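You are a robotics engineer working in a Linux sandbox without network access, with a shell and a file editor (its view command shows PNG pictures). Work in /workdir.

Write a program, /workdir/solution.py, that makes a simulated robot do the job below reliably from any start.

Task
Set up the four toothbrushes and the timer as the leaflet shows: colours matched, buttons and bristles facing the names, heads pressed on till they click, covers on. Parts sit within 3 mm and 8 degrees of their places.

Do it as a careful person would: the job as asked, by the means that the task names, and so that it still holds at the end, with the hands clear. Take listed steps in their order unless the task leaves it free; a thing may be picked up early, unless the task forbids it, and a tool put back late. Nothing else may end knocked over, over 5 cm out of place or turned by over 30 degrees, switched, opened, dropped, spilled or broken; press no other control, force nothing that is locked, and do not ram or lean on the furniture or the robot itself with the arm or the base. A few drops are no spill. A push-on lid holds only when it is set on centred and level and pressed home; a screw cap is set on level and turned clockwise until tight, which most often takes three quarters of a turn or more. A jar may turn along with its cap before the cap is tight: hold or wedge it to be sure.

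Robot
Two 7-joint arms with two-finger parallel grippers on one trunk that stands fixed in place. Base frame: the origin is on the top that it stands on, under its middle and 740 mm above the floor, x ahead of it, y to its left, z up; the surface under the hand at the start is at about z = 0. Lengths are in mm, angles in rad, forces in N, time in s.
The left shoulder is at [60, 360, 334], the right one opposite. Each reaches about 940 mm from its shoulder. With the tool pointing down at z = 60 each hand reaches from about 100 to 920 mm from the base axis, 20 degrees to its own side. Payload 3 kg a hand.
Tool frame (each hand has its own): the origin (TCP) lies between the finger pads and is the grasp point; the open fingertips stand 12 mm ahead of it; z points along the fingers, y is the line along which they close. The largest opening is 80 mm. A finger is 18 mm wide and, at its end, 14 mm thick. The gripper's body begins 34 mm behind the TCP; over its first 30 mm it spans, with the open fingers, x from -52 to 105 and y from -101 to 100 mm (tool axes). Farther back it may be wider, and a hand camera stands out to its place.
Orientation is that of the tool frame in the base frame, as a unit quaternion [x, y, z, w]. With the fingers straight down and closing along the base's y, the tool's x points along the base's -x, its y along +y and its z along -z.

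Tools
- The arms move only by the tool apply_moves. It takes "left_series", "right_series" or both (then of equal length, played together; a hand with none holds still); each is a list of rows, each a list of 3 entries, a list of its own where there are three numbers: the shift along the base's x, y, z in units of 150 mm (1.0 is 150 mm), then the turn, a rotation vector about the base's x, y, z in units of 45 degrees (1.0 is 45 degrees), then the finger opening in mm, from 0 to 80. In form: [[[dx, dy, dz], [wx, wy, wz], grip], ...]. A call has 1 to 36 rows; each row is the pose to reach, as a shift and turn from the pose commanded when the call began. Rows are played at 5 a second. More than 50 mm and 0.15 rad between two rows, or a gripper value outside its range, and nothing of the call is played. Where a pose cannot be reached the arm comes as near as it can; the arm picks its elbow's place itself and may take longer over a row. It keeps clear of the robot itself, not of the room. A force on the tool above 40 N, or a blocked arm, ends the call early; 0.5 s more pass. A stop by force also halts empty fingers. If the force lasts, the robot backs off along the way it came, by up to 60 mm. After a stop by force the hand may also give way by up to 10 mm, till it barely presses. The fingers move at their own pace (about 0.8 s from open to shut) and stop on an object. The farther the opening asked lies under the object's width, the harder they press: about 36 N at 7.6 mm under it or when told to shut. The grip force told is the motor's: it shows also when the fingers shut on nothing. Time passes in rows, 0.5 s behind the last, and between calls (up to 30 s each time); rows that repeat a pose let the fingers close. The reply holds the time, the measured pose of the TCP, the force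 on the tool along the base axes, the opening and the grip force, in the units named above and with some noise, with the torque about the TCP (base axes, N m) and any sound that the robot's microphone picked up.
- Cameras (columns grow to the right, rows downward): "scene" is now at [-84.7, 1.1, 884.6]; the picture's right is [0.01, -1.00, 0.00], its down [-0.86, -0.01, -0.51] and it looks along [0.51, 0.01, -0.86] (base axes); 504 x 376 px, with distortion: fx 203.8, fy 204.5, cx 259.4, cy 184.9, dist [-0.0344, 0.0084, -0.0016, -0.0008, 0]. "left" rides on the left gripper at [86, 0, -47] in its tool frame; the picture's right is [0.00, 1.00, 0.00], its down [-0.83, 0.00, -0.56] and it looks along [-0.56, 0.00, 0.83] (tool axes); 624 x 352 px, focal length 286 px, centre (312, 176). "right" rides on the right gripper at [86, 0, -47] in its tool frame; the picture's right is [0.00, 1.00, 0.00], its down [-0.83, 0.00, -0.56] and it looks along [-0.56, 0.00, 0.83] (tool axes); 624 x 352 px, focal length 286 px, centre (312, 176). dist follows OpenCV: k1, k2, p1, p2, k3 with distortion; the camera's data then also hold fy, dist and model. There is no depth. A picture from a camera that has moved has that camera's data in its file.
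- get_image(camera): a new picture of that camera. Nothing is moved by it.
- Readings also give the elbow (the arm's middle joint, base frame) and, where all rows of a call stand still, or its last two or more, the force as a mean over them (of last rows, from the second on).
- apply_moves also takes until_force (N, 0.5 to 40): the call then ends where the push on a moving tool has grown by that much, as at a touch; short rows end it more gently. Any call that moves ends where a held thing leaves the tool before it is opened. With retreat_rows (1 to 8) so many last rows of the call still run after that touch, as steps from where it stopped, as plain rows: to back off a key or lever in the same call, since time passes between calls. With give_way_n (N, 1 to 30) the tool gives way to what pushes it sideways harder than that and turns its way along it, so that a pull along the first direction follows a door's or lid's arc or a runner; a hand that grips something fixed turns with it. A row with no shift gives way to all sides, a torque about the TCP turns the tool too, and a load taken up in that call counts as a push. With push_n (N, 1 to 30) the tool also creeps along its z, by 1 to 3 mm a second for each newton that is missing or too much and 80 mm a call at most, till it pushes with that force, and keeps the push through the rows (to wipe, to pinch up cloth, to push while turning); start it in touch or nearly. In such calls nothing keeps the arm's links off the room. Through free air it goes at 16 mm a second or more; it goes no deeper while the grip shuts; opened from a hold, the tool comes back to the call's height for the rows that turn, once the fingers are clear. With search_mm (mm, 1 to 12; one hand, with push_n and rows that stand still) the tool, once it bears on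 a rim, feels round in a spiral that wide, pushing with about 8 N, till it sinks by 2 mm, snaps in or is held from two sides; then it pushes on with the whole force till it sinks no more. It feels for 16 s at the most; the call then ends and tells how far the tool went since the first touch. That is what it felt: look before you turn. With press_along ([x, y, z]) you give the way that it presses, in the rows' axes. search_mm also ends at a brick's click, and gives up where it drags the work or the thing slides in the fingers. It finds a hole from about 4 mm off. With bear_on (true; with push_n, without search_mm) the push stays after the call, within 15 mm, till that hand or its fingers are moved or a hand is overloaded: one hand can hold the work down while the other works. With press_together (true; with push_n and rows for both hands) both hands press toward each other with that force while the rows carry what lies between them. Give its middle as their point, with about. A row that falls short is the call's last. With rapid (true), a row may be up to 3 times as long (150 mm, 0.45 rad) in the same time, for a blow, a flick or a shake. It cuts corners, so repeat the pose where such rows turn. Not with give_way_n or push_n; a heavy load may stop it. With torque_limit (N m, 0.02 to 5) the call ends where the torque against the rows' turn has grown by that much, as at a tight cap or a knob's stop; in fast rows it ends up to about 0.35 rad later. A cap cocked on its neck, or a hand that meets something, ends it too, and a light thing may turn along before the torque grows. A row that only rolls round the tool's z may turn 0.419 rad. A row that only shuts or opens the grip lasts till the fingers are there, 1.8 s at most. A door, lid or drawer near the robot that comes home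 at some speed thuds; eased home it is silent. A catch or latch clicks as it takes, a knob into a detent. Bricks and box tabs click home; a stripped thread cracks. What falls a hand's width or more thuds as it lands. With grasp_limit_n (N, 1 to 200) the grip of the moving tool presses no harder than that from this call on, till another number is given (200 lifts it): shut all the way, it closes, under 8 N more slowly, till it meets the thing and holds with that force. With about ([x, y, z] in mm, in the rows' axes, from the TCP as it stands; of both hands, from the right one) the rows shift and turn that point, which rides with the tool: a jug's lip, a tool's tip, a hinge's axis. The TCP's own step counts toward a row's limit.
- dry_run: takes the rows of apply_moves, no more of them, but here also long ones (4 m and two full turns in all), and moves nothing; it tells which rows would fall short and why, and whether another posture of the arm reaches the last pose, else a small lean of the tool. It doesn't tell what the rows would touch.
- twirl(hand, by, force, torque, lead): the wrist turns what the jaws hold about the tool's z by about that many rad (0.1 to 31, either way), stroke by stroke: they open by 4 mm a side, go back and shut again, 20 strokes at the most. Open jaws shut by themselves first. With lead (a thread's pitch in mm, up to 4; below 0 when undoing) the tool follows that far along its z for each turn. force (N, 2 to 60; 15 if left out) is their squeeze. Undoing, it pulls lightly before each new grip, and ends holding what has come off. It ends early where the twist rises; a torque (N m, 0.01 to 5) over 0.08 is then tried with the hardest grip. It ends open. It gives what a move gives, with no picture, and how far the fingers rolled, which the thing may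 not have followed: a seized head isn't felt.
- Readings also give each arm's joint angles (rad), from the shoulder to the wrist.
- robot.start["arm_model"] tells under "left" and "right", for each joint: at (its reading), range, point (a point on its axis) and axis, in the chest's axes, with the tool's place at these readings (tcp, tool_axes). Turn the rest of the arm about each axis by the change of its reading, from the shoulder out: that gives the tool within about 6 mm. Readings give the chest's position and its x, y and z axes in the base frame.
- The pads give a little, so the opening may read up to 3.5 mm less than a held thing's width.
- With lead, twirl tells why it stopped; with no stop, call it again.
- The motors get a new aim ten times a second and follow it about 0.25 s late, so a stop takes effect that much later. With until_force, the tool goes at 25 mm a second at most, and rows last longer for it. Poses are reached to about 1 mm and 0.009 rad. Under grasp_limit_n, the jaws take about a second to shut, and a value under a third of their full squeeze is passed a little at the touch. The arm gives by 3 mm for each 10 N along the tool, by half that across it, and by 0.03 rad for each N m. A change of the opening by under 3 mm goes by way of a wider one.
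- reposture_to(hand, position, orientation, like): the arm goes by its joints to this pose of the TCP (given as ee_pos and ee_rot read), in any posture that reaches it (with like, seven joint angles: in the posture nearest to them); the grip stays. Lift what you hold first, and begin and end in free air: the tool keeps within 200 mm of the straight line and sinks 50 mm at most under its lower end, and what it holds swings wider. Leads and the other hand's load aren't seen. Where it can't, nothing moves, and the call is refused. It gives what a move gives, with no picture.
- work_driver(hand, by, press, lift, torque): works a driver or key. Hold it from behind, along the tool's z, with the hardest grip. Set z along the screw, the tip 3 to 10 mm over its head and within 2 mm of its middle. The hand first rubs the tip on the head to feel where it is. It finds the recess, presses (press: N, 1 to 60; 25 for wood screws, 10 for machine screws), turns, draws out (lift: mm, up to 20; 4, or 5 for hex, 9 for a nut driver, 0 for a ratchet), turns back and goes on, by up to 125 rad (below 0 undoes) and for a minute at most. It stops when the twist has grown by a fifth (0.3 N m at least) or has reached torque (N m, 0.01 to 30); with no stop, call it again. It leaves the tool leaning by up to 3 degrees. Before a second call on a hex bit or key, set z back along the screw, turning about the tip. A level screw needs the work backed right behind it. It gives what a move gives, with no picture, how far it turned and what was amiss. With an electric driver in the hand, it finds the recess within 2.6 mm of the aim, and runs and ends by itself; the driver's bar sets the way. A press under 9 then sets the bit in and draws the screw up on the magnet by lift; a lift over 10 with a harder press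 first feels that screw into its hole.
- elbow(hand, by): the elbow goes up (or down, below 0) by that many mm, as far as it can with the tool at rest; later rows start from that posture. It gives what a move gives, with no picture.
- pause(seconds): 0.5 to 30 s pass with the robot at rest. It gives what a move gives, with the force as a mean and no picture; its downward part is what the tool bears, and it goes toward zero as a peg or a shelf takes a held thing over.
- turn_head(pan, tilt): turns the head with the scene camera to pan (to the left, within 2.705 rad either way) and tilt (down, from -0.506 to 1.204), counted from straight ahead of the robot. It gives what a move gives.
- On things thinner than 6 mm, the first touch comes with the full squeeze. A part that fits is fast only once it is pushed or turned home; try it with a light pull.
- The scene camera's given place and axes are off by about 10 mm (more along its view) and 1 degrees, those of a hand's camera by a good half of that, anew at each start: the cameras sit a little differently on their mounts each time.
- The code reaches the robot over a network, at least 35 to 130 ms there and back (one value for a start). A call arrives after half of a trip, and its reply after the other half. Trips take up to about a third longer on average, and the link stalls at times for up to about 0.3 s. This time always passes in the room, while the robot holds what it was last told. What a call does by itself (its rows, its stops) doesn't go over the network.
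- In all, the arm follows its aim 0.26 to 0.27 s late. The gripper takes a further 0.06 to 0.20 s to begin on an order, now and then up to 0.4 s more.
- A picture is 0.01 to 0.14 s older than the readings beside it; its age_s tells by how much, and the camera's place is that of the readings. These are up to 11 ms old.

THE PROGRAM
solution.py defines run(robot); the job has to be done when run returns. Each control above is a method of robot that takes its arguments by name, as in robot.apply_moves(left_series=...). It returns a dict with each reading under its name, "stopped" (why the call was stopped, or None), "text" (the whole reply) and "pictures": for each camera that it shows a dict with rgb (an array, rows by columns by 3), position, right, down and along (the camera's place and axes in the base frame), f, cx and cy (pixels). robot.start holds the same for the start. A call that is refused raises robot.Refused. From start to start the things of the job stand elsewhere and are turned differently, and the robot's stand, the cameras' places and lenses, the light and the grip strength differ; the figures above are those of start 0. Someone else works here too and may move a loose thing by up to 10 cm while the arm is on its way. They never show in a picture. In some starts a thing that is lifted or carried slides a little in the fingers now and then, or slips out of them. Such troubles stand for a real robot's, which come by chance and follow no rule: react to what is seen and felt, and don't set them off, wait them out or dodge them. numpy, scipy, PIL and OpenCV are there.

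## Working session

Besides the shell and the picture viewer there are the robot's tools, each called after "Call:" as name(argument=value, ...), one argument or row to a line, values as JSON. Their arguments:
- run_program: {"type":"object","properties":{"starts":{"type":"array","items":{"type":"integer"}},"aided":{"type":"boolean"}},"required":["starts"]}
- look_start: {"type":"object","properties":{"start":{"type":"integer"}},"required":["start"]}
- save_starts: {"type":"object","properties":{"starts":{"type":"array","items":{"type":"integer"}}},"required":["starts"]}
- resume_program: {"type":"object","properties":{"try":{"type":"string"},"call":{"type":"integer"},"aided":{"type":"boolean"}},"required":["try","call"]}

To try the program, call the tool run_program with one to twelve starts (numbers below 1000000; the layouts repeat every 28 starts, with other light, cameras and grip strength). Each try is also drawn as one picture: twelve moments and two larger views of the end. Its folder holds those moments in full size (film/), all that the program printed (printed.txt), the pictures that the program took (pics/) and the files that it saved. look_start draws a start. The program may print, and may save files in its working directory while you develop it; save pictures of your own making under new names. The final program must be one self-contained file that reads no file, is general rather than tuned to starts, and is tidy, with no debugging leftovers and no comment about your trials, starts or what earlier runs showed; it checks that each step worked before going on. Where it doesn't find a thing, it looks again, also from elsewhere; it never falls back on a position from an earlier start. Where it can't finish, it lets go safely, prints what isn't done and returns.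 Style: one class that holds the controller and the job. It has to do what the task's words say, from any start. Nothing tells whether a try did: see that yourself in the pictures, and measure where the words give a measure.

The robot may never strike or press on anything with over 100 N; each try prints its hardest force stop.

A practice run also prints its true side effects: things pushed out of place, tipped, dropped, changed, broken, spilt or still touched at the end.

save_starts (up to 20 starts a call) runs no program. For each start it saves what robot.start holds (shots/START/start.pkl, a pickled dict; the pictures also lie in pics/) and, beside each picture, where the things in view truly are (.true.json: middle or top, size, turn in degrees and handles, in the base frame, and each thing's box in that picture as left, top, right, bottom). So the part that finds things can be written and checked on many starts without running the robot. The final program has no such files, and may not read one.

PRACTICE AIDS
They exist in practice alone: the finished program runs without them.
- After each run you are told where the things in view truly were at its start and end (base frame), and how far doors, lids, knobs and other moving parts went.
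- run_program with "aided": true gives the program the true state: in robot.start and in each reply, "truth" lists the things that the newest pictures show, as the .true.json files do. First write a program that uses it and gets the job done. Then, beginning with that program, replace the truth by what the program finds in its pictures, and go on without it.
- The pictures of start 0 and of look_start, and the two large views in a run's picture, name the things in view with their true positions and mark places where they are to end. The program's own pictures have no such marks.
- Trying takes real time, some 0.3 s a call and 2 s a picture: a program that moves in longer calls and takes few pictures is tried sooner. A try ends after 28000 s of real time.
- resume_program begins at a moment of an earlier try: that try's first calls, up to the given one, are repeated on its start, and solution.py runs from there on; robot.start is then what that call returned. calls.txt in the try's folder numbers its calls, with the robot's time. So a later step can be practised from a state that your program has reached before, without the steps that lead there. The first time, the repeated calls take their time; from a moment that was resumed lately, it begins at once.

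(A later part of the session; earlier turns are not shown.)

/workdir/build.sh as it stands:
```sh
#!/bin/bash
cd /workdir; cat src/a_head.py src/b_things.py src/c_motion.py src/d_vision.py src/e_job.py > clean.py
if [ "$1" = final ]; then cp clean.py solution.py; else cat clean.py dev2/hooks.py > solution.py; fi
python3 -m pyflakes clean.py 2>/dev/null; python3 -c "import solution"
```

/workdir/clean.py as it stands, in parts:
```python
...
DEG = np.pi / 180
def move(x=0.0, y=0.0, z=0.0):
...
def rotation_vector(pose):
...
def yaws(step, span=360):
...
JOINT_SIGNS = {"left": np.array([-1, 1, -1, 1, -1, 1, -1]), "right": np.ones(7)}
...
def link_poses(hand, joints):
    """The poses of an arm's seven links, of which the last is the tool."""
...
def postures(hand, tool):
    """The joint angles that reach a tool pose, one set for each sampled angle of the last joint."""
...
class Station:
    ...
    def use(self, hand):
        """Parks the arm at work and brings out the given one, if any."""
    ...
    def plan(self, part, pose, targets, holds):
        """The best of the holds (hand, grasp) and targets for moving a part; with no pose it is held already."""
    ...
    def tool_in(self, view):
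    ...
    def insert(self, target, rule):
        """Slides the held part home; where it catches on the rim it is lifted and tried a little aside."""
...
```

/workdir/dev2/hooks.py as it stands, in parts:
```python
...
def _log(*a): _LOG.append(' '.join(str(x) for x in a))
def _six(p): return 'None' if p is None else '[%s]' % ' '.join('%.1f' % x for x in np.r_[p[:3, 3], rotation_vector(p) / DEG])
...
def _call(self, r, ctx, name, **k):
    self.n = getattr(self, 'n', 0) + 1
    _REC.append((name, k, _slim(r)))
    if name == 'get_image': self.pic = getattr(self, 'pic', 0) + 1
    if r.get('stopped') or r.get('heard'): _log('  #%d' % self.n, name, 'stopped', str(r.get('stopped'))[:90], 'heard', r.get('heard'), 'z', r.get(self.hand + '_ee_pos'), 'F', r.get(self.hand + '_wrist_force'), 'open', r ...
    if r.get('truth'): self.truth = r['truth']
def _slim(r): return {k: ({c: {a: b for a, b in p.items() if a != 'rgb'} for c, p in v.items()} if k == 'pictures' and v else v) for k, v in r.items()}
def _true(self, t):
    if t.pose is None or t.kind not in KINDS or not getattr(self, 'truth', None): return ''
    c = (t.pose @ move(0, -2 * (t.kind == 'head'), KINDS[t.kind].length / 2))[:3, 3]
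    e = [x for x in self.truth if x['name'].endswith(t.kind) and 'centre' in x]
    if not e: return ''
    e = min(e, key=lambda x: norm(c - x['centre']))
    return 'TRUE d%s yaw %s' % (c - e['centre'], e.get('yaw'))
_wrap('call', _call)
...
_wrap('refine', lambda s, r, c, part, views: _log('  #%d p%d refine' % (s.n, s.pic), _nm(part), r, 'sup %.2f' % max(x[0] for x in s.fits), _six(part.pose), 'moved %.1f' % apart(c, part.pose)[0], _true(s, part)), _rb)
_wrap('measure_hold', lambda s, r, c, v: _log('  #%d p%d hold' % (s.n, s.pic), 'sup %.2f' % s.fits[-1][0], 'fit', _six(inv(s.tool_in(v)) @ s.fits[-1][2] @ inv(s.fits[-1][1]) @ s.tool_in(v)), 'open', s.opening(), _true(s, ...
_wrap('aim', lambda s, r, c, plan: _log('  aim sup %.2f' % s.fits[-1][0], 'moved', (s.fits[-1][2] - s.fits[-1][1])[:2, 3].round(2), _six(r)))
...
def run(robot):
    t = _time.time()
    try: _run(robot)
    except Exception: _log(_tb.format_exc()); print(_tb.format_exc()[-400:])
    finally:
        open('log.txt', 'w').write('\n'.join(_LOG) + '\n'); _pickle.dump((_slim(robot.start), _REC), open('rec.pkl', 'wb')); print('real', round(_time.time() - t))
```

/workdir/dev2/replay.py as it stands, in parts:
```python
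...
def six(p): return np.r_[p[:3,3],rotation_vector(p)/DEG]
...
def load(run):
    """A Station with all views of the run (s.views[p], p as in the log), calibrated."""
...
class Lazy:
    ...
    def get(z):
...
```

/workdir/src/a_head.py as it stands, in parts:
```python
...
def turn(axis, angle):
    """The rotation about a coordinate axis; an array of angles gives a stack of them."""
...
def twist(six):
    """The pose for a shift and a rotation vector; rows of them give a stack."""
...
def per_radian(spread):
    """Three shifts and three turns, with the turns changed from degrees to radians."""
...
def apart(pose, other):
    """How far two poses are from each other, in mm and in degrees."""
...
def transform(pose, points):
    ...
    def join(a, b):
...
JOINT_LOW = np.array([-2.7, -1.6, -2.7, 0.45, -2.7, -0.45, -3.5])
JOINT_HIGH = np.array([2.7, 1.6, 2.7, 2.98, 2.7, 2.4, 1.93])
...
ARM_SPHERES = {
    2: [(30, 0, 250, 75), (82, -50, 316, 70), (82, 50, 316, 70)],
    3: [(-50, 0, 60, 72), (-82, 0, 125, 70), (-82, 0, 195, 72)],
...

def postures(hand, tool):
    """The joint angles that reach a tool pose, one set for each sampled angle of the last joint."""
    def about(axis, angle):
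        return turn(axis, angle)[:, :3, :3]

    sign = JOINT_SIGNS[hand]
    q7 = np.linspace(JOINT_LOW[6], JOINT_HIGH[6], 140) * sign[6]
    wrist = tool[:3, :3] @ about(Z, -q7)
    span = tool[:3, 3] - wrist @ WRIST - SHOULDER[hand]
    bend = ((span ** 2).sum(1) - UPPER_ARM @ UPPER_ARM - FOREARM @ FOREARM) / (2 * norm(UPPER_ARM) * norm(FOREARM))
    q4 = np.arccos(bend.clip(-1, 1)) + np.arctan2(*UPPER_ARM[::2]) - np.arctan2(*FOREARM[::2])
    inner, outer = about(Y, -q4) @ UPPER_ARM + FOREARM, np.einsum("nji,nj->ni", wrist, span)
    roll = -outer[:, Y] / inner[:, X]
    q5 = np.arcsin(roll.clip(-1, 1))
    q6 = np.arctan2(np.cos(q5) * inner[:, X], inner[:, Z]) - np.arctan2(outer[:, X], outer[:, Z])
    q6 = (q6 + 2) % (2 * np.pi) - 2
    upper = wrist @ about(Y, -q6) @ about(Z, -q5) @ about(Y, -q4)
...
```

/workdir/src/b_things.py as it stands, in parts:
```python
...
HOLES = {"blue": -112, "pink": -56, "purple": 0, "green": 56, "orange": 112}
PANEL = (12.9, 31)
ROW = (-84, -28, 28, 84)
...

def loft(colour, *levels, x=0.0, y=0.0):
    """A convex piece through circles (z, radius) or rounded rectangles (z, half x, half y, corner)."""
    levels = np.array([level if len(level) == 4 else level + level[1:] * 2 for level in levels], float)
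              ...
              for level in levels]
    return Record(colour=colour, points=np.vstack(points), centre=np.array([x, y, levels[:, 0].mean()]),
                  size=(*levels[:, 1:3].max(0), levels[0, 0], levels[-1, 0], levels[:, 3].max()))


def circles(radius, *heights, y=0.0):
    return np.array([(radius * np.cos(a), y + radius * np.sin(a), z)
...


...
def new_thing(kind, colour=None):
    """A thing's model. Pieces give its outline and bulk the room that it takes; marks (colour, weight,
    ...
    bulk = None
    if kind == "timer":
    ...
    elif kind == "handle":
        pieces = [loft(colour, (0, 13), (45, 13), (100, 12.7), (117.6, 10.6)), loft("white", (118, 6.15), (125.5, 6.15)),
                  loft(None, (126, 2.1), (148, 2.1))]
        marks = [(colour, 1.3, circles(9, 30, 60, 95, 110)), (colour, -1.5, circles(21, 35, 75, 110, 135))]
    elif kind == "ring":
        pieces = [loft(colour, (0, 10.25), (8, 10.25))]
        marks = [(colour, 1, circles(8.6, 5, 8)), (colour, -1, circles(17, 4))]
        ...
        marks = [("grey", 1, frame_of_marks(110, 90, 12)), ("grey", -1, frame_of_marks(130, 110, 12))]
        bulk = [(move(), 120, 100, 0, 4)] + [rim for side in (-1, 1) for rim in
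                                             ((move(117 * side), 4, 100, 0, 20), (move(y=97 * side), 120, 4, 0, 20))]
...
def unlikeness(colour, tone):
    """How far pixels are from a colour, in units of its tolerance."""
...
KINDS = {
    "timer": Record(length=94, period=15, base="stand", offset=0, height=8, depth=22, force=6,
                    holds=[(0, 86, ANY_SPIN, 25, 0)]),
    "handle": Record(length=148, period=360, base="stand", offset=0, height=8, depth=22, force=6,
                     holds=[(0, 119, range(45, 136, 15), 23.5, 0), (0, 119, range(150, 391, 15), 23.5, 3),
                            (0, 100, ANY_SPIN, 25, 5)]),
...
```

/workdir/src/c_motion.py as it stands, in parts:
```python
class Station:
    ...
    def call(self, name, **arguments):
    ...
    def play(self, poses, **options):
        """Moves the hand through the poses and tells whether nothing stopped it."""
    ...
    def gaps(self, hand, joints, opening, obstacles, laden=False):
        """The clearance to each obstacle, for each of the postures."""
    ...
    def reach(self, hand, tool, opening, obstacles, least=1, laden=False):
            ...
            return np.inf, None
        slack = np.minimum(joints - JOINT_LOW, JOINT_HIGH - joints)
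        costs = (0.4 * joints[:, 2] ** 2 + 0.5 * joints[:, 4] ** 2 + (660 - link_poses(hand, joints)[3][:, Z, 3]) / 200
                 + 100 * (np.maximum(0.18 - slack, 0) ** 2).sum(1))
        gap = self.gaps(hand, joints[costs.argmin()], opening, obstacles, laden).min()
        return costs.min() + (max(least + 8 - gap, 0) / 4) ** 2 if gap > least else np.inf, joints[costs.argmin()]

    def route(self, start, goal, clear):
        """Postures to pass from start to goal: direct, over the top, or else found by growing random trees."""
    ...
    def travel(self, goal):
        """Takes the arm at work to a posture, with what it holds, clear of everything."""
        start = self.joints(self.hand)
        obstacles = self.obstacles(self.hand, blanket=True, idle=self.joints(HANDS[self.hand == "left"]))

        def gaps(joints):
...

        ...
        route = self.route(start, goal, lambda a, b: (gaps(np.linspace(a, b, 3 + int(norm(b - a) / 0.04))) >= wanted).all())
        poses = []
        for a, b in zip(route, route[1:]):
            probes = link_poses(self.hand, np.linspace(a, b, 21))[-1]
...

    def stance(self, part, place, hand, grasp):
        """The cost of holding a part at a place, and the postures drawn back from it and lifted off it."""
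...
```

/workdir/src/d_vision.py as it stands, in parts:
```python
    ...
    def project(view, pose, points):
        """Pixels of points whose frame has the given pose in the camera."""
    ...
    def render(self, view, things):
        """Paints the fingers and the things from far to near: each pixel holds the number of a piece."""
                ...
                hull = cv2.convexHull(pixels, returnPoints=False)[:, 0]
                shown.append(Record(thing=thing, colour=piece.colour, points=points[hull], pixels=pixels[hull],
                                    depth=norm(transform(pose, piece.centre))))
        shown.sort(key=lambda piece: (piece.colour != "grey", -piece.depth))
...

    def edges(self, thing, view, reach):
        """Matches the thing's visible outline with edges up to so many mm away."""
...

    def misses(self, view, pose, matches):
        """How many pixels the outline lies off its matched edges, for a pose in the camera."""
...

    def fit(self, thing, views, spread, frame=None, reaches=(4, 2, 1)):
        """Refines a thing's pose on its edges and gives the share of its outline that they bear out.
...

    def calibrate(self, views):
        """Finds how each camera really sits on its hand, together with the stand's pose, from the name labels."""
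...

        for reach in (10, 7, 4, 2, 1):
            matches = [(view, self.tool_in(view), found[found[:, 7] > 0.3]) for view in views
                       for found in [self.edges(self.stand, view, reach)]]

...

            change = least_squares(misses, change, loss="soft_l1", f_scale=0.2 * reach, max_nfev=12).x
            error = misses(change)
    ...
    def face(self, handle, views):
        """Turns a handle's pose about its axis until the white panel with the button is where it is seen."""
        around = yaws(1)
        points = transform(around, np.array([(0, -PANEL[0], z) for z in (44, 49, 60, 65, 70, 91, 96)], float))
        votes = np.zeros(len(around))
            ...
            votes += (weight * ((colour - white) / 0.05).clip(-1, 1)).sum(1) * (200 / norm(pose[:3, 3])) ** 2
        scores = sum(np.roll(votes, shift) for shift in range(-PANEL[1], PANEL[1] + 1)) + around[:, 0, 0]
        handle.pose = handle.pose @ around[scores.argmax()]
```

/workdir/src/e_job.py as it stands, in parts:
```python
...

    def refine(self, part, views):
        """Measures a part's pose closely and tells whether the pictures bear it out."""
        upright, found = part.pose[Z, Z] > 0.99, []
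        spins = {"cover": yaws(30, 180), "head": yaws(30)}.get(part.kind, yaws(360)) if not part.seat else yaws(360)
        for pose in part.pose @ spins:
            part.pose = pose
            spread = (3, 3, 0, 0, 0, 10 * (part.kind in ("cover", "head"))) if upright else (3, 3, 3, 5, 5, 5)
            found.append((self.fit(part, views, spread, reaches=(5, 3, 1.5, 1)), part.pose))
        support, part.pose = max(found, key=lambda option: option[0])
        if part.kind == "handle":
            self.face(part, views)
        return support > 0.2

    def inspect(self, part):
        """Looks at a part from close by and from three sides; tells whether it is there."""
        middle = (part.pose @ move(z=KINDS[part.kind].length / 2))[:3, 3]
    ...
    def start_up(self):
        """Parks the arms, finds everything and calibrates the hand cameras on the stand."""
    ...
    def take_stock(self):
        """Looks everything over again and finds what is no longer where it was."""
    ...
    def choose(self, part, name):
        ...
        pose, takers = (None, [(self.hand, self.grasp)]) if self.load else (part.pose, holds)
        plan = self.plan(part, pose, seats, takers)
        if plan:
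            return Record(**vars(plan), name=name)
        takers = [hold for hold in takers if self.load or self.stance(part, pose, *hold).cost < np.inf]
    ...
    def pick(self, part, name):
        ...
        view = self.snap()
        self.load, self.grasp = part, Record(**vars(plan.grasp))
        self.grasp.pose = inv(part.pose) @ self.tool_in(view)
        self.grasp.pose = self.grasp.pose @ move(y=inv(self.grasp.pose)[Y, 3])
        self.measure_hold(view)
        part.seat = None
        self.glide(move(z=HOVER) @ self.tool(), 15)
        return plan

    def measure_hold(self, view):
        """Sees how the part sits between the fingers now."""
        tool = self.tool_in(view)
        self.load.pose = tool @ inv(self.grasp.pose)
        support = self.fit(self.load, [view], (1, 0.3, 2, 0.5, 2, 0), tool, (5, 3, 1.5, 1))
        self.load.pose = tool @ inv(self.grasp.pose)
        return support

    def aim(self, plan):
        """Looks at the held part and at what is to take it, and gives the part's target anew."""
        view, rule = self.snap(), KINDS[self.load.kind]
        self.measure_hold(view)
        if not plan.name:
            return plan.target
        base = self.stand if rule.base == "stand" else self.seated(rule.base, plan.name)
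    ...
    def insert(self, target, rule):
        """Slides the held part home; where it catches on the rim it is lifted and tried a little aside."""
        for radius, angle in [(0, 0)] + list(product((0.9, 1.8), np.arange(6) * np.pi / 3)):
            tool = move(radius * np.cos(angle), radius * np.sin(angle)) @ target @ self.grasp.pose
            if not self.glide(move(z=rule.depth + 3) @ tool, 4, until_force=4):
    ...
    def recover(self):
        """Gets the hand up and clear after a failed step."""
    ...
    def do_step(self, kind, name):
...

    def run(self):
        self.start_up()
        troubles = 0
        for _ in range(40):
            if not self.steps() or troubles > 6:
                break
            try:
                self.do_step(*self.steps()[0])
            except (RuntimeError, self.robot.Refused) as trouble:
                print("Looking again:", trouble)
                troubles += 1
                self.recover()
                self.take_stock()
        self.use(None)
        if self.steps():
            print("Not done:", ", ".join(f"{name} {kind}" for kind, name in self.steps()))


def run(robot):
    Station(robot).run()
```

View /tmp/a.png

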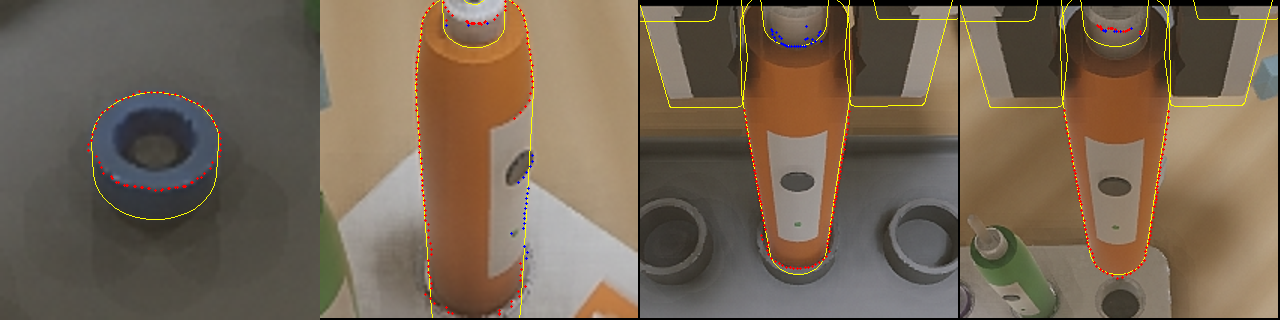

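```bash
cd /workdir; cat > /tmp/t7.py <<'E'
import sys; sys.path.insert(0,'/workdir/dev2')
from replay import *
def tool(st,h):
    p=move(*st[h+'_ee_pos']); p[:3,:3]=Rotation.from_quat(st[h+'_ee_rot']).as_matrix(); return p
D=[]
for run in glob.glob('/workdir/runs/01[56]_*'):
    st,rec=pickle.load(open(run+'/rec.pkl','rb')); st=dict(st)
    for name,k,r in rec:
        old=dict(st); st.update(r)
        if name=='apply_moves':
            h=[x for x in k if 'series' in x][0].split('_')[0]; rows=k[h+'_series']
            D.append(dict(run=run,h=h,q0=np.array(old[h+'_joint angles']),q1=np.array(st[h+'_joint angles']),rows=rows,T0=tool(old,h),T1=tool(st,h),stopped=r['stopped'],opt=k.get('until_force'),dt=st['t']-old['t']))
pickle.dump(D,open('/tmp/moves.pkl','wb')); print(len(D))
for d in [d for d in D if d['run'].endswith('016_start1')]+[d for d in D if d['run'].endswith('016_start0')][-3:]:
    Q=postures(d['h'],d['T1']); E=link_poses(d['h'],Q)[3][:,:3,3]; k=E[:,2].argmax()
    print(d['h'],len(d['rows']),d['q0'],'->',d['q1'],'elbow',link_poses(d['h'],d['q1'])[3][:3,3].round(),'top',E[k].round())
E
python3 /tmp/t7.py
```

```text
1219
left 17 [ 0.39 -0.02  0.1   2.05  0.    1.11  0.49] -> [ 0.15 -0.86 -0.14  2.8  -0.11  1.2   0.11] elbow [-121.  400.  603.] top [-123.  364.  604.]
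right 16 [ 0.08 -0.23  0.07  2.36  0.02  1.01  0.14] -> [ 0.03 -0.84 -0.02  2.8  -0.02  1.19  0.02] elbow [-121. -367.  606.] top [-121. -366.  606.]
left 8 [ 0.   -0.85 -0.    2.8   0.    1.19  0.  ] -> [ 0.08 -0.59 -0.09  2.6  -0.27  1.4  -0.61] elbow [-47. 377. 642.] top [-47. 359. 642.]
left 20 [ 0.08 -0.59 -0.09  2.6  -0.27  1.4  -0.6 ] -> [-0.31 -0.97  0.26  2.75  0.31  1.39  1.24] elbow [-139.  274.  578.] top [-147.  364.  587.]
left 2 [-0.31 -0.97  0.26  2.75  0.31  1.39  1.24] -> [-0.33 -0.99  0.27  2.75  0.34  1.4   1.32] elbow [-143.  268.  573.] top [-152.  356.  583.]
left 20 [-0.33 -0.99  0.27  2.75  0.34  1.4   1.32] -> [ 0.22 -0.78 -0.17  2.76 -0.05  1.21 -0.56] elbow [-99. 410. 615.] top [-102.  359.  618.]
left 20 [ 0.22 -0.78 -0.17  2.76 -0.05  1.21 -0.56] -> [ 0.57 -0.71 -0.5   2.75 -0.3   1.14 -1.88] elbow [-46. 476. 620.] top [-59. 369. 638.]
right 20 [-0.25 -0.78  0.13  2.85  0.23  1.05  1.66] -> [ 0.26 -0.7  -0.29  2.81 -0.13  1.04 -0.22] elbow [ -72. -419.  627.] top [ -72. -351.  632.]
right 20 [ 0.26 -0.7  -0.29  2.81 -0.13  1.04 -0.22] -> [ 0.78 -0.74 -0.71  2.75 -0.47  1.14 -2.11] elbow [ -21. -517.  609.] top [ -44. -368.  644.]
right 6 [ 0.78 -0.74 -0.71  2.75 -0.47  1.14 -2.11] -> [ 0.85 -0.75 -0.76  2.74 -0.5   1.15 -2.51] elbow [ -11. -526.  606.] top [ -37. -366.  646.]
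```

```bash
cd /workdir; cat > /tmp/t8.py <<'E'
import sys; sys.path.insert(0,'/workdir/dev2')
from replay import *
D=[d for d in pickle.load(open('/tmp/moves.pkl','rb')) if not d['stopped']]
def jac(h,q):
    L=link_poses(h,q); p=L[-1][:3,3]; A=np.array([L[k][:3,1 if k%2 else 2]*JOINT_SIGNS[h][k] for k in range(7)]); O=np.array([l[:3,3] for l in L])
    return np.r_[np.cross(A,p-O).T,A.T],L[-1]
def sim(d,W=np.ones(7),g=0,nom=np.zeros(7)):
    h=d['h']; q=d['q0'].copy(); T0=link_poses(h,q)[-1]
    for sh,ro,_ in d['rows']:
        G=T0.copy(); G[:3,3]+=np.array(sh)*150; G[:3,:3]=Rotation.from_rotvec(np.array(ro)*45*DEG).as_matrix()@T0[:3,:3]
        for it in range(2):
            J,T=jac(h,q); e=np.r_[(G-T)[:3,3],rotation_vector(G@inv(T))]; P=(J.T/W[:,None])@inv((J/W)@J.T); q=q+P@e
    return q
big=[d for d in D if abs(d['q1']-d['q0']).max()>.3]; print(len(big))
E=[]
for d in big:
    q=sim(d); e=(link_poses(d['h'],d['q1'])[3]-link_poses(d['h'],q)[3])[:3,3]; E.append(norm(e)); d['q']=q
E=np.array(E); print(np.percentile(E,[25,50,75,90,97,100]))
for k in np.argsort(-E)[[0,1,2,3,5,8,12,20,30]]: d=big[k]; print(d['h'],len(d['rows']),d['q0'],d['q1'],d['q'],round(E[k]))
small=[d for d in D if abs(d['q1']-d['q0']).max()<.3]
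n=[]
for d in small:
    J,_=jac(d['h'],d['q0']); v=np.linalg.svd(J*np.r_[[.003]*3,[1]*3][:,None])[2][-1]; n.append(v@(d['q1']-d['q0']))
print(np.percentile(np.abs(n),[50,90,99,100]).round(4)*100)
E
python3 /tmp/t8.py
```

```text
346
[  0.97   1.66   2.39   3.65   5.27 218.97]
left 8 [ 0.19  0.15  1.09  2.62 -0.2   0.2  -0.18] [ 0.33 -0.38  1.02  2.53  0.67  0.66 -0.78] [-0.75  0.42  2.05  2.55 -0.51  0.59  0.06] 219
left 3 [ 0.26 -0.31  1.12  2.56  0.67  0.55 -0.78] [ 0.1   0.12  1.2   2.63 -0.11  0.22 -0.24] [ 0.37  0.07  0.96  2.63  0.06  0.22 -0.36] 21
left 3 [ 0.14 -0.39  1.23  2.55  0.81  0.61 -0.88] [-0.4  -0.22  1.84  2.57  0.82  0.35 -0.92] [-0.51 -0.17  1.94  2.58  0.74  0.31 -0.86] 16
right 20 [ 0.15  0.07  0.79  2.36 -0.08  0.73 -1.96] [-0.3  -0.67  0.55  2.67  0.21  1.08 -0.75] [-0.24 -0.65  0.49  2.67  0.16  1.07 -0.72] 14
left 8 [ 0.34  0.12  0.96  2.63 -0.05  0.19 -0.28] [ 0.43 -0.33  0.93  2.54  0.58  0.62 -0.71] [ 0.36 -0.36  0.99  2.54  0.65  0.64 -0.76] 13
left 8 [ 0.5   0.1   0.83  2.63  0.05  0.2  -0.35] [ 0.56 -0.29  0.79  2.56  0.5   0.58 -0.66] [ 0.51 -0.3   0.84  2.55  0.53  0.6  -0.68] 6
right 10 [ 0.16 -0.27  0.41  2.47  0.28  1.21  0.4 ] [ 0.34 -0.14  0.81  2.57  0.62  0.64  1.51] [ 0.33 -0.16  0.81  2.57  0.64  0.65  1.51] 5
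left 20 [ 0.12 -0.69 -0.14  2.81 -0.02  1.05 -0.32] [ 0.61 -0.66 -0.55  2.76 -0.33  1.08 -2.23] [ 0.62 -0.67 -0.56  2.76 -0.34  1.09 -2.22] 4
left 19 [-0.01 -0.57 -0.04  2.58 -0.03  1.47 -0.03] [-0.38 -0.78  0.27  2.84  0.34  1.08  1.57] [-0.38 -0.79  0.27  2.85  0.34  1.08  1.57] 4
[ 0.07  0.67  4.72 10.73]
```

```bash
cd /workdir; python3 - <<'E'
p='src/a_head.py'; s=open(p).read()
s=s.replace("(82, -50, 316, 70), (82, 50, 316, 70)]","(82, -40, 316, 68), (82, 40, 316, 68)]")
s=s.replace('''def postures(''','''def follow(hand, joints, tool):
    """The posture in which the arm's control reaches a nearby tool pose: it changes the joints least."""
    for _ in range(2):
        links = np.array(link_poses(hand, joints))
        axes = links[range(7), :3, [Z, Y] * 3 + [Z]] * JOINT_SIGNS[hand][:, None]
        jacobian = np.c_[np.cross(axes, links[-1, :3, 3] - links[:, :3, 3]), axes].T
        joints = joints + np.linalg.pinv(jacobian) @ np.r_[(tool - links[-1])[:3, 3], rotation_vector(tool @ inv(links[-1]))]
    return joints


def postures(''')
open(p,'w').write(s)

p='src/c_motion.py'; s=open(p).read()
a=s.index('        poses = []\n        for a, b in zip(route'); b=s.index('    def stance(')
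s=s[:a]+'''        way = []
        for a, b in zip(route, route[1:]):
            probes = link_poses(self.hand, np.linspace(a, b, 21))[-1]
            shift, angle = np.max(list(map(apart, probes, probes[1:])), 0) * 20
            way += [*np.linspace(a, b, 2 + int(max(shift / 32, angle / 6.5)))[1:], b]
        while way:
            poses, joints = [], self.joints(self.hand)
            for planned in way[:20]:
                tool = link_poses(self.hand, planned)[-1]
                joints = follow(self.hand, joints, tool)
                if poses and ((gaps(joints) < wanted - 5).any() or norm(self.elbow(joints) - self.elbow(planned)) > 110):
                    break
                poses.append(tool)
            if not self.play(poses) or apart(self.tool(), poses[-1])[0] > 15:
                raise RuntimeError("the arm was stopped on its way")
            stray, way = self.elbow(way[len(poses) - 1]) - self.elbow(self.joints(self.hand)), way[len(poses):]
            if norm(stray) > (20 if len(poses) < 20 and way else 45) and stray[Z] > -1:
                self.call("elbow", hand=self.hand, by=float(1.2 * stray[Z] + 4))

    def elbow(self, joints):
        return link_poses(self.hand, joints)[3][:3, 3]

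'''+s[b:]
s=s.replace('''"""Takes the arm at work to a posture, with what it holds, clear of everything."""''','''"""Takes the arm at work to a posture, with what it holds, clear of everything.

        The arm's control lets the elbow stray as the hand turns, so it is raised again before it gets near anything."""''')
s=s.replace('''        slack = np.minimum(joints - JOINT_LOW, JOINT_HIGH - joints)
        costs = (0.4 * joints[:, 2] ** 2 + 0.5 * joints[:, 4] ** 2 + (660 - link_poses(hand, joints)[3][:, Z, 3]) / 200
                 + 100 * (np.maximum(0.18 - slack, 0) ** 2).sum(1))
        gap = self.gaps(hand, joints[costs.argmin()], opening, obstacles, laden).min()
        return costs.min() + (max(least + 8 - gap, 0) / 4) ** 2 if gap > least else np.inf, joints[costs.argmin()]
''','''        slack = np.minimum(joints - JOINT_LOW, JOINT_HIGH - joints)
        costs = (660 - link_poses(hand, joints)[3][:, Z, 3]) / 100 + 100 * (np.maximum(0.18 - slack, 0) ** 2).sum(1)
        joints = joints[costs.argmin()]
        gap = self.gaps(hand, joints, opening, obstacles, laden).min()
        cost = costs.min() + 0.6 * joints[2] ** 2 + 0.5 * joints[4] ** 2 + (max(least + 8 - gap, 0) / 4) ** 2
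        return cost if gap > least else np.inf, joints
''')
open(p,'w').write(s)

p='src/b_things.py'; s=open(p).read()
s=s.replace('''def loft(colour, *levels, x=0.0, y=0.0):
    """A convex piece through circles (z, radius) or rounded rectangles (z, half x, half y, corner)."""''','''def loft(colour, *levels, x=0.0, y=0.0, lines=()):
    """A convex piece through circles (z, radius) or rounded rectangles (z, half x, half y, corner).

    Its lines are closed curves that show on its faces, as rows of a point and the face's normal."""''')
s=s.replace("levels[:, 0].mean()]),\n","levels[:, 0].mean()]), lines=lines,\n")
s=s.replace('''def circles(''','''def rim(radius, z):
    return np.array([(radius * np.cos(a), radius * np.sin(a), z, 0, 0, 1) for a in np.arange(32) * np.pi / 16])


def panel():
    arc = np.linspace(-PANEL_ANGLE, PANEL_ANGLE, 7) * DEG
    return np.array([(PANEL_RADIUS * np.sin(a), -PANEL_RADIUS * np.cos(a), z, np.sin(a), -np.cos(a), 0)
                     for z, angles in ((40, arc), (100, arc[::-1])) for a in angles])


def circles(''')
s=s.replace("PANEL = (12.9, 31)","PANEL_RADIUS, PANEL_ANGLE = 12.9, 31")
s=s.replace('''[loft(colour, (0, 13), (45, 13), (100, 12.7), (117.6, 10.6)), loft("white", (118, 6.15), (125.5, 6.15)),
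                  loft(None''','''[loft(colour, (0, 13), (45, 13), (100, 12.7), (117.6, 10.6), lines=[rim(10.6, 117.6), panel()]),
                  loft("white", (118, 6.15), (125.5, 6.15), lines=[rim(6.15, 125.5)]), loft(None''')
s=s.replace("[loft(colour, (0, 10.25), (8, 10.25))]","[loft(colour, (0, 10.25), (8, 10.25), lines=[rim(10.25, 8), rim(6.7, 8)])]")
s=s.replace("[rim for side in (-1, 1) for rim in","[edge for side in (-1, 1) for edge in")
open(p,'w').write(s)

p='src/d_vision.py'; s=open(p).read()
s=s.replace("PANEL[0]","PANEL_RADIUS").replace("PANEL[1]","PANEL_ANGLE")
s=s.replace("Record(thing=thing, colour=piece.colour, points","Record(thing=thing, colour=piece.colour, lines=piece.lines, points")
s=s.replace("pixels=pixels[hull],\n                                    depth","\n                                    pixels=pixels[hull], depth").replace("points[hull], \n","points[hull],\n")
a=s.index('    def edges('); b=s.index('    def misses(')
s=s[:a]+'''    def edges(self, thing, view, span):
        """Matches the thing's visible outline and lines with edges up to so many pixels away.

        A row holds a point, its edge's pixel, normal and quality, and then the quality all along the normal."""
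        canvas, shown = self.render(view, self.things)
        pose, found = inv(self.camera(view)) @ thing.pose, [np.zeros((0, 9 + 4 * span))]
        colours = np.array([None] + [piece.colour if piece.thing is thing else None for piece in shown])
        sunk = thing.kind in ("handle", "timer") and thing.pose[Z, Z] > 0.99
        for number, piece in enumerate(shown, 1):
            for curve in [piece.points, *piece.lines] if colours[number] and len(piece.points) > 2 else []:
                corners = self.project(view, pose, curve[:, :3])
                sides = np.roll(corners, -1, 0) - corners
                lengths = norm(sides, axis=1) + 1e-6
                along = np.arange(0.5, lengths.sum(), max(2, lengths.sum() / 150))
                k = np.searchsorted(lengths.cumsum()[:-1], along)
                share = ((along - lengths.cumsum()[k]) / lengths[k] + 1)[:, None]
                points = curve[k] * (1 - share) + np.roll(curve, -1, 0)[k] * share
                points, faces, normals = points[:, :3], points[:, 3:], sides[k][:, ::-1] / lengths[k, None] * (1, -1)
                pixels = self.project(view, pose, points)
                inner, outer = (canvas[tuple(np.rint(pixels + step * normals).clip(0, np.array(canvas.shape[::-1]) - 1)
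                                             .astype(int).T[::-1])] for step in (-1.5, 2.5))
                keep = ((pixels > 3) & (pixels < np.array(canvas.shape[::-1]) - 4)).all(1)
                keep &= transform(thing.pose, points)[:, Z] > (31 if sunk else -10)
                if faces.size:
                    rays = inv(pose)[:3, 3] - points
                    keep &= (inner == number) & (outer == number) & ((rays * faces).sum(1) > 0.15 * norm(rays, axis=1))
                else:
                    keep &= (inner == number) & (outer < number) & (colours[outer] != piece.colour)
                if keep.any():
                    edges = self.step_edges(view, pixels[keep], normals[keep], span, piece.colour, faces.size > 0)
                    found.append(np.c_[points[keep], edges])
        return np.vstack(found)

    @staticmethod
    def step_edges(view, pixels, normals, span, colour, crease):
        """Finds along each normal where the colour ends or, for a crease, where it has a step of any kind."""
        offsets = np.arange(-span - 2, span + 2.1, 0.5)
        lines = pixels[:, None] + offsets[:, None] * normals[:, None]

        def read(image, aside=0.0):
            places = (lines + aside * normals[:, None, ::-1] * (1, -1)).astype("f4")
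            return cv2.remap(image, places, None, cv2.INTER_LINEAR, borderMode=cv2.BORDER_REPLICATE)

        profile = (read(view.image, -0.8) + read(view.image) + read(view.image, 0.8)) / 3
        slope = norm(profile[:, 2:] - profile[:, :-2], axis=2)[:, 2:-2]
        before, here, after = slope[:, :-2], slope[:, 1:-1], slope[:, 2:]
        unlike = unlikeness(colour, read(view.tone))
        inside, outside = np.minimum(unlike[:, :-8], unlike[:, 1:-7]), unlike[:, 8:]
        quality = ((here > before) & (here >= after)) * here ** 2 / (here ** 2 + 60)
        if crease:
            quality /= 1 + (np.minimum(inside, outside) / 2.5) ** 2
        else:
            quality *= (0.6 + (outside - inside) / 4).clip(0, 1) / (1 + (inside / 2.5) ** 2)
        best = np.arange(len(pixels)), (quality * np.exp(-0.5 * (offsets[4:-4] / span) ** 2)).argmax(1)
        bend = np.minimum(before[best] - 2 * here[best] + after[best], -1e-3)
        offset = offsets[4:-4][best[1]] + (0.25 * (before[best] - after[best]) / bend).clip(-0.25, 0.25)
        return np.c_[pixels + offset[:, None] * normals, normals, quality[best], quality]

'''+s[b:]
a=s.index('    def fit('); b=s.index('    def calibrate(')
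s=s[:a]+'''    def fit(self, thing, views, spread, frame=None):
        """Refines a thing's pose on its edges and gives the share of them that the pictures bear out.

        The spread tells how far it may shift (mm) and turn (degrees) in a frame, by default at its foot.
        A wide search by trial comes first, then least squares on the nearest edges."""
        frame = move(*thing.pose[:3, 3]) if frame is None else frame
        scale, relative, change = per_radian(spread), inv(frame) @ thing.pose, np.zeros(6)
        cameras = [inv(self.camera(view)) @ frame for view in views]
        for span in (24, 3, 2):
            matches = [self.edges(thing, view, span) for view in views]
            quality, profiles = np.split(np.vstack(matches)[:, 7:], [1], 1)

            def misses(trial):
                pose = twist(trial * scale) @ relative
                return np.concatenate([self.misses(view, camera @ pose, found)
                                       for view, camera, found in zip(views, cameras, matches)])

            slopes = np.stack([misses(change + step) - misses(change) for step in np.eye(6) / 100], 1) * 100
            if span > 3:
                change = self.best_change(profiles, slopes)
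            for tolerance in (1.5, 1, 0.7) if span <= 3 else ():
                error = misses(change)
                weighted = slopes.T * quality[:, 0] / (1 + (error / tolerance) ** 2)
                change -= np.linalg.solve(weighted @ slopes + np.eye(6), weighted @ error + change)
            thing.pose = frame @ twist(change * scale) @ relative
        return (quality[:, 0] / (1 + misses(change) ** 4)).sum() / (len(quality) + 5)

    def best_change(self, profiles, slopes):
        """The change of a pose, in units of its spread, that lays the most points on edges."""
        every = 1 + len(slopes) // 400
        profiles, slopes, change = profiles[::every], slopes[::every], np.zeros(6)
        steps = np.arange(profiles.shape[1]) / 2
        for share, blur in ((1.3, 1.5), (0.5, 1.2), (0.2, 0.8)):
            smooth = (profiles @ np.exp(-0.5 * ((steps[:, None] - steps) / blur) ** 2)).clip(0, 1)
            trials = change + self.random.normal(size=(1500, 6)) * share * slopes.any(0)
            trials[0] = change
            index = (trials @ slopes.T * 2 + len(steps) / 2).clip(0, len(steps) - 1).astype(int)
            scores = smooth[np.arange(len(slopes)), index].sum(1) / (len(slopes) + 5) - 0.004 * (trials ** 2).sum(1)
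            change = trials[scores.argmax()]
        return change

'''+s[b:]
s=s.replace("for reach in (10, 7, 4, 2, 1):","for span in (12, 8, 4, 2, 2):").replace("self.edges(self.stand, view, reach)","self.edges(self.stand, view, span)").replace("f_scale=0.2 * reach","f_scale=0.15 * span")
open(p,'w').write(s)
p='src/e_job.py'; s=open(p).read()
import re
s=re.sub(r", reaches=\([^)]*\)","",s)
s=s.replace('''        self.load.pose = tool @ inv(self.grasp.pose)
        support = self.fit(self.load, [view], (1, 0.3, 2, 0.5, 2, 0), tool, (5, 3, 1.5, 1))
''','''        self.load.pose = tool @ inv(self.grasp.pose)
        frame = tool @ turn(Y, np.arctan2(*self.grasp.pose[Z, [X, Z]]))
        support = self.fit(self.load, [view], (1.5, 0.3, 3, 0.5, 3, 4 * (self.load.kind == "handle")), frame)
''')
s=s.replace('''        for pose in part.pose @ spins:
            part.pose = pose
            spread = (3, 3, 0, 0, 0, 10 * (part.kind in ("cover", "head"))) if upright else (3, 3, 3, 5, 5, 5)
''','''        if part.kind == "handle":
            self.face(part, views)
        for pose in part.pose @ spins:
            part.pose = pose
            spread = (3, 3, 0, 0, 0, 10 * (KINDS[part.kind].period > 90)) if upright else (3, 3, 3, 5, 5, 5)
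''').replace('''        if part.kind == "handle":
            self.face(part, views)
        return support''','''        return support''')
open(p,'w').write(s)
E
./build.sh; cat > /tmp/t9.py <<'E'
import sys; sys.path.insert(0,'/workdir/dev2')
from replay import *
import re
def truth(s,p,kind,colour,near):
    e=[x for x in s.views[p].truth if x['name'].endswith(kind) and 'centre' in x]; e=min(e,key=lambda x:norm(near-x['centre'])); return e
for run in sys.argv[1:]:
  s=load(run); print(run); out=[]
  for l in s.log:
    m=re.match(r'  #\d+ p(\d+) refine (\w+):(\w+) \w+ sup \S+ \[(.*?)\]',l)
    if m and int(m[1])>18 and m[2] in('handle','ring','timer'):
        p=int(m[1]); pose=twist(per_radian(np.array(m[4].split(),float))); h=new_thing(m[2],m[3]); s.things=[s.stand,h]
        try: e=truth(s,p,m[2],m[3],pose[:3,3])
        except ValueError: continue
        T=move(*e['centre'][:2],e['foot_top_z'][0])@turn(Z,e['yaw']*DEG); h.pose=T@move(2,-2)@turn(Z,.1); v=s.views[p].get()
        if norm((T-pose)[:2,3])>12: continue
        if m[2]=='handle': s.face(h,[v])
        su=s.fit(h,[v],(3,3,0,0,0,10*(m[2]=='handle'))); d=six(inv(T)@h.pose)
        out.append('%s%d %.2f %.1f'%(m[2][0],p,su,norm(d[:2]))+(' %d'%round(d[5]) if m[2]=='handle' else ''))
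  print(' | '.join(out[:26]))
E
rm /tmp/cal_01[56]*; python3 /tmp/t9.py 015_start0 016_start0 016_start6
```

```text
015_start0
t19 0.81 0.2 | t20 0.81 0.3 | t25 0.82 0.4 | h26 0.70 0.9 1 | h27 0.67 0.8 1 | h32 0.63 0.4 2 | h33 0.59 1.0 2 | h34 0.52 1.2 1 | h39 0.67 0.4 1 | h40 0.66 0.5 -9 | h41 0.68 0.4 -1 | h46 0.80 0.4 -23 | h47 0.79 0.5 1 | h48 0.69 0.4 2 | h49 0.67 0.3 2 | h54 0.71 0.5 1 | h55 0.70 0.9 -12 | h56 0.63 0.9 -1 | h61 0.67 1.0 -22 | h62 0.70 0.7 2 | h63 0.71 0.5 2 | h64 0.72 0.8 2 | h69 0.71 0.1 2 | r70 0.69 0.3 | r71 0.67 0.2 | r77 0.84 0.5
016_start0
t19 0.81 0.2 | t20 0.83 0.3 | t25 0.85 0.7 | h26 0.69 0.8 1 | h27 0.64 0.6 1 | h32 0.60 0.6 1 | h33 0.59 0.7 1 | h34 0.51 1.3 0 | h39 0.67 0.4 2 | h40 0.77 0.5 3 | h41 0.73 0.5 -9 | h46 0.80 0.6 4 | h47 0.80 0.4 -18 | h48 0.78 0.2 1 | h49 0.69 0.4 1 | h50 0.66 0.1 1 | h55 0.71 0.4 1 | h56 0.66 0.4 -10 | h57 0.65 0.7 -1 | h62 0.71 0.7 -15 | r63 0.69 0.2 | r64 0.69 0.3
016_start6
t19 0.84 0.2 | t20 0.76 0.2 | t25 0.87 0.6 | h26 0.77 0.2 -11 | h27 0.72 0.4 -1 | h32 0.70 0.6 -6 | h33 0.71 0.1 -3 | h34 0.70 0.0 -1 | h39 0.72 0.2 -10 | h40 0.75 0.1 -1 | h41 0.71 0.1 -1 | h46 0.71 0.5 -17 | h47 0.77 0.2 -13 | h48 0.72 0.3 0 | h53 0.81 0.4 -9 | h54 0.68 0.5 -1 | h55 0.68 0.2 -1
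```

```bash
cd /workdir; python3 - <<'E'
p='src/e_job.py'; s=open(p).read()
a=s.index('    def refine('); b=s.index('    def inspect(')
s=s[:a]+'''    def refine(self, part, views):
        """Measures a part's pose closely and tells whether the pictures bear it out."""
        spin, found = 10 * (part.kind in ("cover", "head")), []
        spread = (3, 3, 0, 0, 0, spin) if part.pose[Z, Z] > 0.99 else (3, 3, 3, 4, 4, spin)
        if part.kind == "handle":
            self.face(part, views)
        for pose in part.pose @ yaws(30 if spin and not part.seat else 360, KINDS[part.kind].period):
            part.pose = pose
            found.append((self.fit(part, views, spread, pose @ move(z=KINDS[part.kind].length / 2)), part.pose))
        support, part.pose = max(found, key=lambda option: option[0])
        if part.kind == "handle":
            self.face(part, views)
        return support > 0.3

'''+s[b:]
s=s.replace('''(1.5, 0.3, 3, 0.5, 3, 4 * (self.load.kind == "handle")), frame)''','''(1.5, 0.3, 3, 0.5, 3, 0), frame)''')
open(p,'w').write(s)
E
./build.sh; cat > /tmp/t10.py <<'E'
import sys; sys.path.insert(0,'/workdir/dev2')
from replay import *
import re
for run in sys.argv[1:]:
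  s=load(run); print(run); out=[]; hold=None
  for l in s.log:
    m=re.match(r'  #\d+ p(\d+) refine (\w+):(\w+) \w+ sup \S+ \[(.*?)\]',l)
    if m and int(m[1])>18:
        h=new_thing(m[2],m[3]); s.things=[s.stand,h]; h.pose=twist(per_radian(np.array(m[4].split(),float))); p=int(m[1]); hold=None
        if h.kind=='ring': h.pose[2,3]=10
    m=re.match(r'  #\d+ p(\d+) hold',l)
    if m:
        v=s.views[int(m[1])].get(); T=s.tool_in(v)
        if hold is None: s.refine(h,[s.views[k].get() for k in (p-1,p)]); hold=inv(T)@h.pose; hold[1,3]=0; out.append('\n'+h.kind[0]+m[1])
        h.pose=P=T@hold; F=T@turn(Y,np.arctan2(*hold[[0,2],2])); su=s.fit(h,[v],(1.5,.3,3,.5,3,0),F); d=six(inv(F)@h.pose@inv(P)@F); foot=inv(F)[:3,:3]@(h.pose-P)[:3,3]
        out.append('%.2f x%.1f y%.1f z%.1f p%.1f foot %.1f,%.1f |'%(su,*d[[0,1,2,4]],*foot[:2]))
  print(*out)
E
python3 /tmp/t10.py 015_start0 016_start6 | head -18
```

```text
015_start0

t21 0.50 x0.9 y0.2 z-0.8 p-0.4 foot 1.6,0.1 | 0.62 x0.9 y0.2 z-0.8 p0.3 foot 0.4,-0.7 | 0.59 x0.9 y0.2 z-0.8 p0.6 foot -0.0,-0.9 | 
h28 0.59 x0.4 y0.4 z-0.2 p0.8 foot -1.2,0.9 | 0.53 x0.3 y0.3 z-0.3 p-0.4 foot 1.1,0.9 | 0.52 x-0.2 y0.3 z-0.0 p-0.1 foot 0.0,1.0 | 
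h35 0.37 x2.6 y-0.3 z-0.3 p-3.5 foot 10.0,0.2 | 0.62 x1.0 y-0.4 z-0.3 p-0.1 foot 1.2,-0.4 | 0.57 x1.0 y-0.3 z-0.3 p-0.1 foot 1.2,-0.5 | 
h42 0.50 x0.7 y-0.1 z-0.8 p0.8 foot -1.0,0.1 | 0.51 x0.2 y-0.1 z-0.0 p0.0 foot 0.2,0.1 | 0.51 x0.4 y-0.1 z-0.3 p-0.0 foot 0.5,-0.1 | 
h50 0.61 x-1.4 y0.1 z0.7 p-0.5 foot -0.5,-0.6 | 0.58 x-1.6 y0.2 z0.8 p-1.1 foot 0.7,-0.7 | 0.58 x-1.3 y0.2 z0.7 p-0.6 foot -0.1,-0.7 | 
h57 0.49 x0.9 y0.3 z-0.5 p0.8 foot -0.7,0.8 | 0.55 x0.7 y0.3 z-0.2 p0.1 foot 0.5,0.5 | 0.51 x0.9 y0.3 z-0.5 p-0.0 foot 0.9,0.3 | 
h65 0.63 x-1.3 y-0.0 z0.6 p-0.1 foot -1.0,0.2 | 0.63 x-1.4 y-0.0 z0.6 p-0.2 foot -1.0,0.2 | 0.59 x-1.5 y-0.1 z0.7 p-0.5 foot -0.5,0.2 | 
r72 0.63 x0.5 y0.1 z-0.2 p0.3 foot 0.5,0.1 | 0.54 x1.3 y0.2 z-0.4 p0.2 foot 1.2,0.2 | 0.17 x-0.5 y-0.2 z-2.4 p-1.9 foot -0.2,-0.2 | 
r79 0.68 x1.1 y-0.0 z-0.6 p-0.3 foot 1.1,-0.0 | 0.60 x2.0 y0.0 z-1.3 p-0.8 foot 2.1,0.0 | 0.53 x1.3 y0.1 z-0.8 p-0.2 foot 1.3,0.1 |
016_start6

t21 0.43 x0.6 y-0.1 z-0.2 p0.7 foot -0.5,0.1 | 0.68 x-0.5 y0.0 z-0.1 p-1.1 foot 1.2,0.2 | 0.65 x0.1 y0.0 z-1.6 p-2.8 foot 4.4,0.5 | 
h28 0.70 x-1.1 y-0.5 z1.2 p0.0 foot -1.1,-0.8 | 0.54 x-1.7 y-0.5 z2.0 p-0.5 foot -0.8,-0.9 | 0.55 x-0.0 y-0.5 z-0.2 p0.1 foot -0.3,-0.7 | 
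h35 0.55 x-0.0 y-0.2 z0.0 p0.6 foot -1.3,0.5 | 0.55 x0.1 y-0.2 z-0.1 p0.0 foot 0.1,0.2 | 0.54 x-0.8 y-0.3 z1.0 p-0.3 foot -0.3,0.3 | 
h42 0.57 x0.9 y-0.2 z-0.8 p0.9 foot -0.9,-0.5 | 0.51 x0.2 y-0.3 z-0.0 p-0.2 foot 0.7,-0.5 | 0.50 x-1.6 y-0.3 z2.2 p-0.7 foot -0.1,-0.5 | 
h49 0.76 x-1.9 y-0.3 z1.9 p-0.3 foot -1.3,-0.1 | 0.62 x-2.3 y-0.2 z0.1 p-0.6 foot -1.0,0.2 | 0.63 x-3.2 y-0.1 z1.2 p-0.9 foot -1.2,0.3 | 
```

```bash
cd /workdir; python3 - <<'E'
p='src/e_job.py'; s=open(p).read()
a=s.index('    def measure_hold('); b=s.index('    def aim(')
s=s[:a]+'''    def measure_hold(self, view):
        """Sees how the part sits between the fingers, and takes that over where it has slid or turned."""
        part, tool = self.load, self.tool_in(view)
        part.pose = expected = tool @ inv(self.grasp.pose)
        frame = tool @ turn(Y, np.arctan2(*self.grasp.pose[Z, [X, Z]]))
        support = self.fit(part, [view], (0.3, 0.2, 3, 0.3, 1.5, 0), frame)
        if apart(part.pose, expected)[0] < 1.2:
            part.pose = expected
        if part.kind == "handle":
            self.face(part, [view])
        self.grasp.pose = inv(part.pose) @ tool
        return support

'''+s[b:]
s=s.replace('''        self.measure_hold(view)
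        part.seat = None
''','''        part.seat = None
''')
s=s.replace('''        plan = self.plan(part, pose, seats, takers)
        if plan:
            return Record''','''        plan = self.plan(part, pose, seats, takers)
        if plan and not (self.load and self.grasp.tried):
            return Record''')
s=s.replace("Record(**vars(plan.grasp))","Record(**vars(plan.grasp), tried=False)")
s=s.replace('''        """Slides the held part home; where it catches on the rim it is lifted and tried a little aside."""
''','''        """Slides the held part home; where it catches on the rim it is lifted and tried a little aside."""
        self.grasp.tried = True
''')
a=s.index('    def run(self)'); b=s.index('def run(robot)')
s=s[:a]+'''    def run(self):
        self.start_up()
        troubles, troubled = 0, False
        for _ in range(40):
            if not self.steps() or troubles > 3:
                break
            try:
                if troubled:
                    self.recover()
                    self.take_stock()
                troubled = False
                self.do_step(*self.steps()[0])
            except (RuntimeError, self.robot.Refused) as trouble:
                print("Looking again:", trouble)
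                troubles, troubled = troubles + 1, True
        self.use(None)
        if self.steps():
            print("Not done:", self.steps()[0])


'''+s[b:]
open(p,'w').write(s)
p='dev2/hooks.py'; s=open(p).read()
s=s.replace("print(_tb.format_exc()[-400:])","print(_tb.format_exc()[-120:])")
s=s.replace("""'fit', _six(inv(s.tool_in(v)) @ s.fits[-1][2] @ inv(s.fits[-1][1]) @ s.tool_in(v))""","""'fit', _six(inv(s.fits[-1][1]) @ s.fits[-1][2]), 'used %.1f %.0f' % apart(s.fits[-1][1], s.load.pose)""")
s=s.replace("""    if r.get('truth'): self.truth""","""    if name == 'elbow': _log('  #%d elbow' % self.n, round(k['by']), r[self.hand + '_elbow'], 'from', self.was)
    if self.hand: self.was = self.state[self.hand + '_elbow']
    if r.get('truth'): self.truth""")
s=s.replace("""e.get('yaw'))""","""e.get('yaw')) + (' tilt %s' % e['tilt'] if e.get('tilt') else '')""")
open(p,'w').write(s)
E
./build.sh; python3 -c "
import pickle
st,rec=pickle.load(open('/workdir/runs/016_start1/rec.pkl','rb'))
print([t for r in rec for t in r[2].get('truth') or [] if 'timer' in t['name']][:1], [t for t in st['truth'] if 'timer' in t['name']])"
```

```text
[{'name': 'sand timer', 'centre': [261.0, -324.0, 21.0], 'size': [26.0, 26.0, 94.0], 'yaw': -116.0, 'tilt': 97, 'foot_top_z': [0.0, 42.0]}] [{'name': 'sand timer', 'centre': [261.0, -324.0, 21.0], 'size': [26.0, 26.0, 94.0], 'yaw': -116.0, 'tilt': 97, 'foot_top_z': [0.0, 42.0]}]
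```

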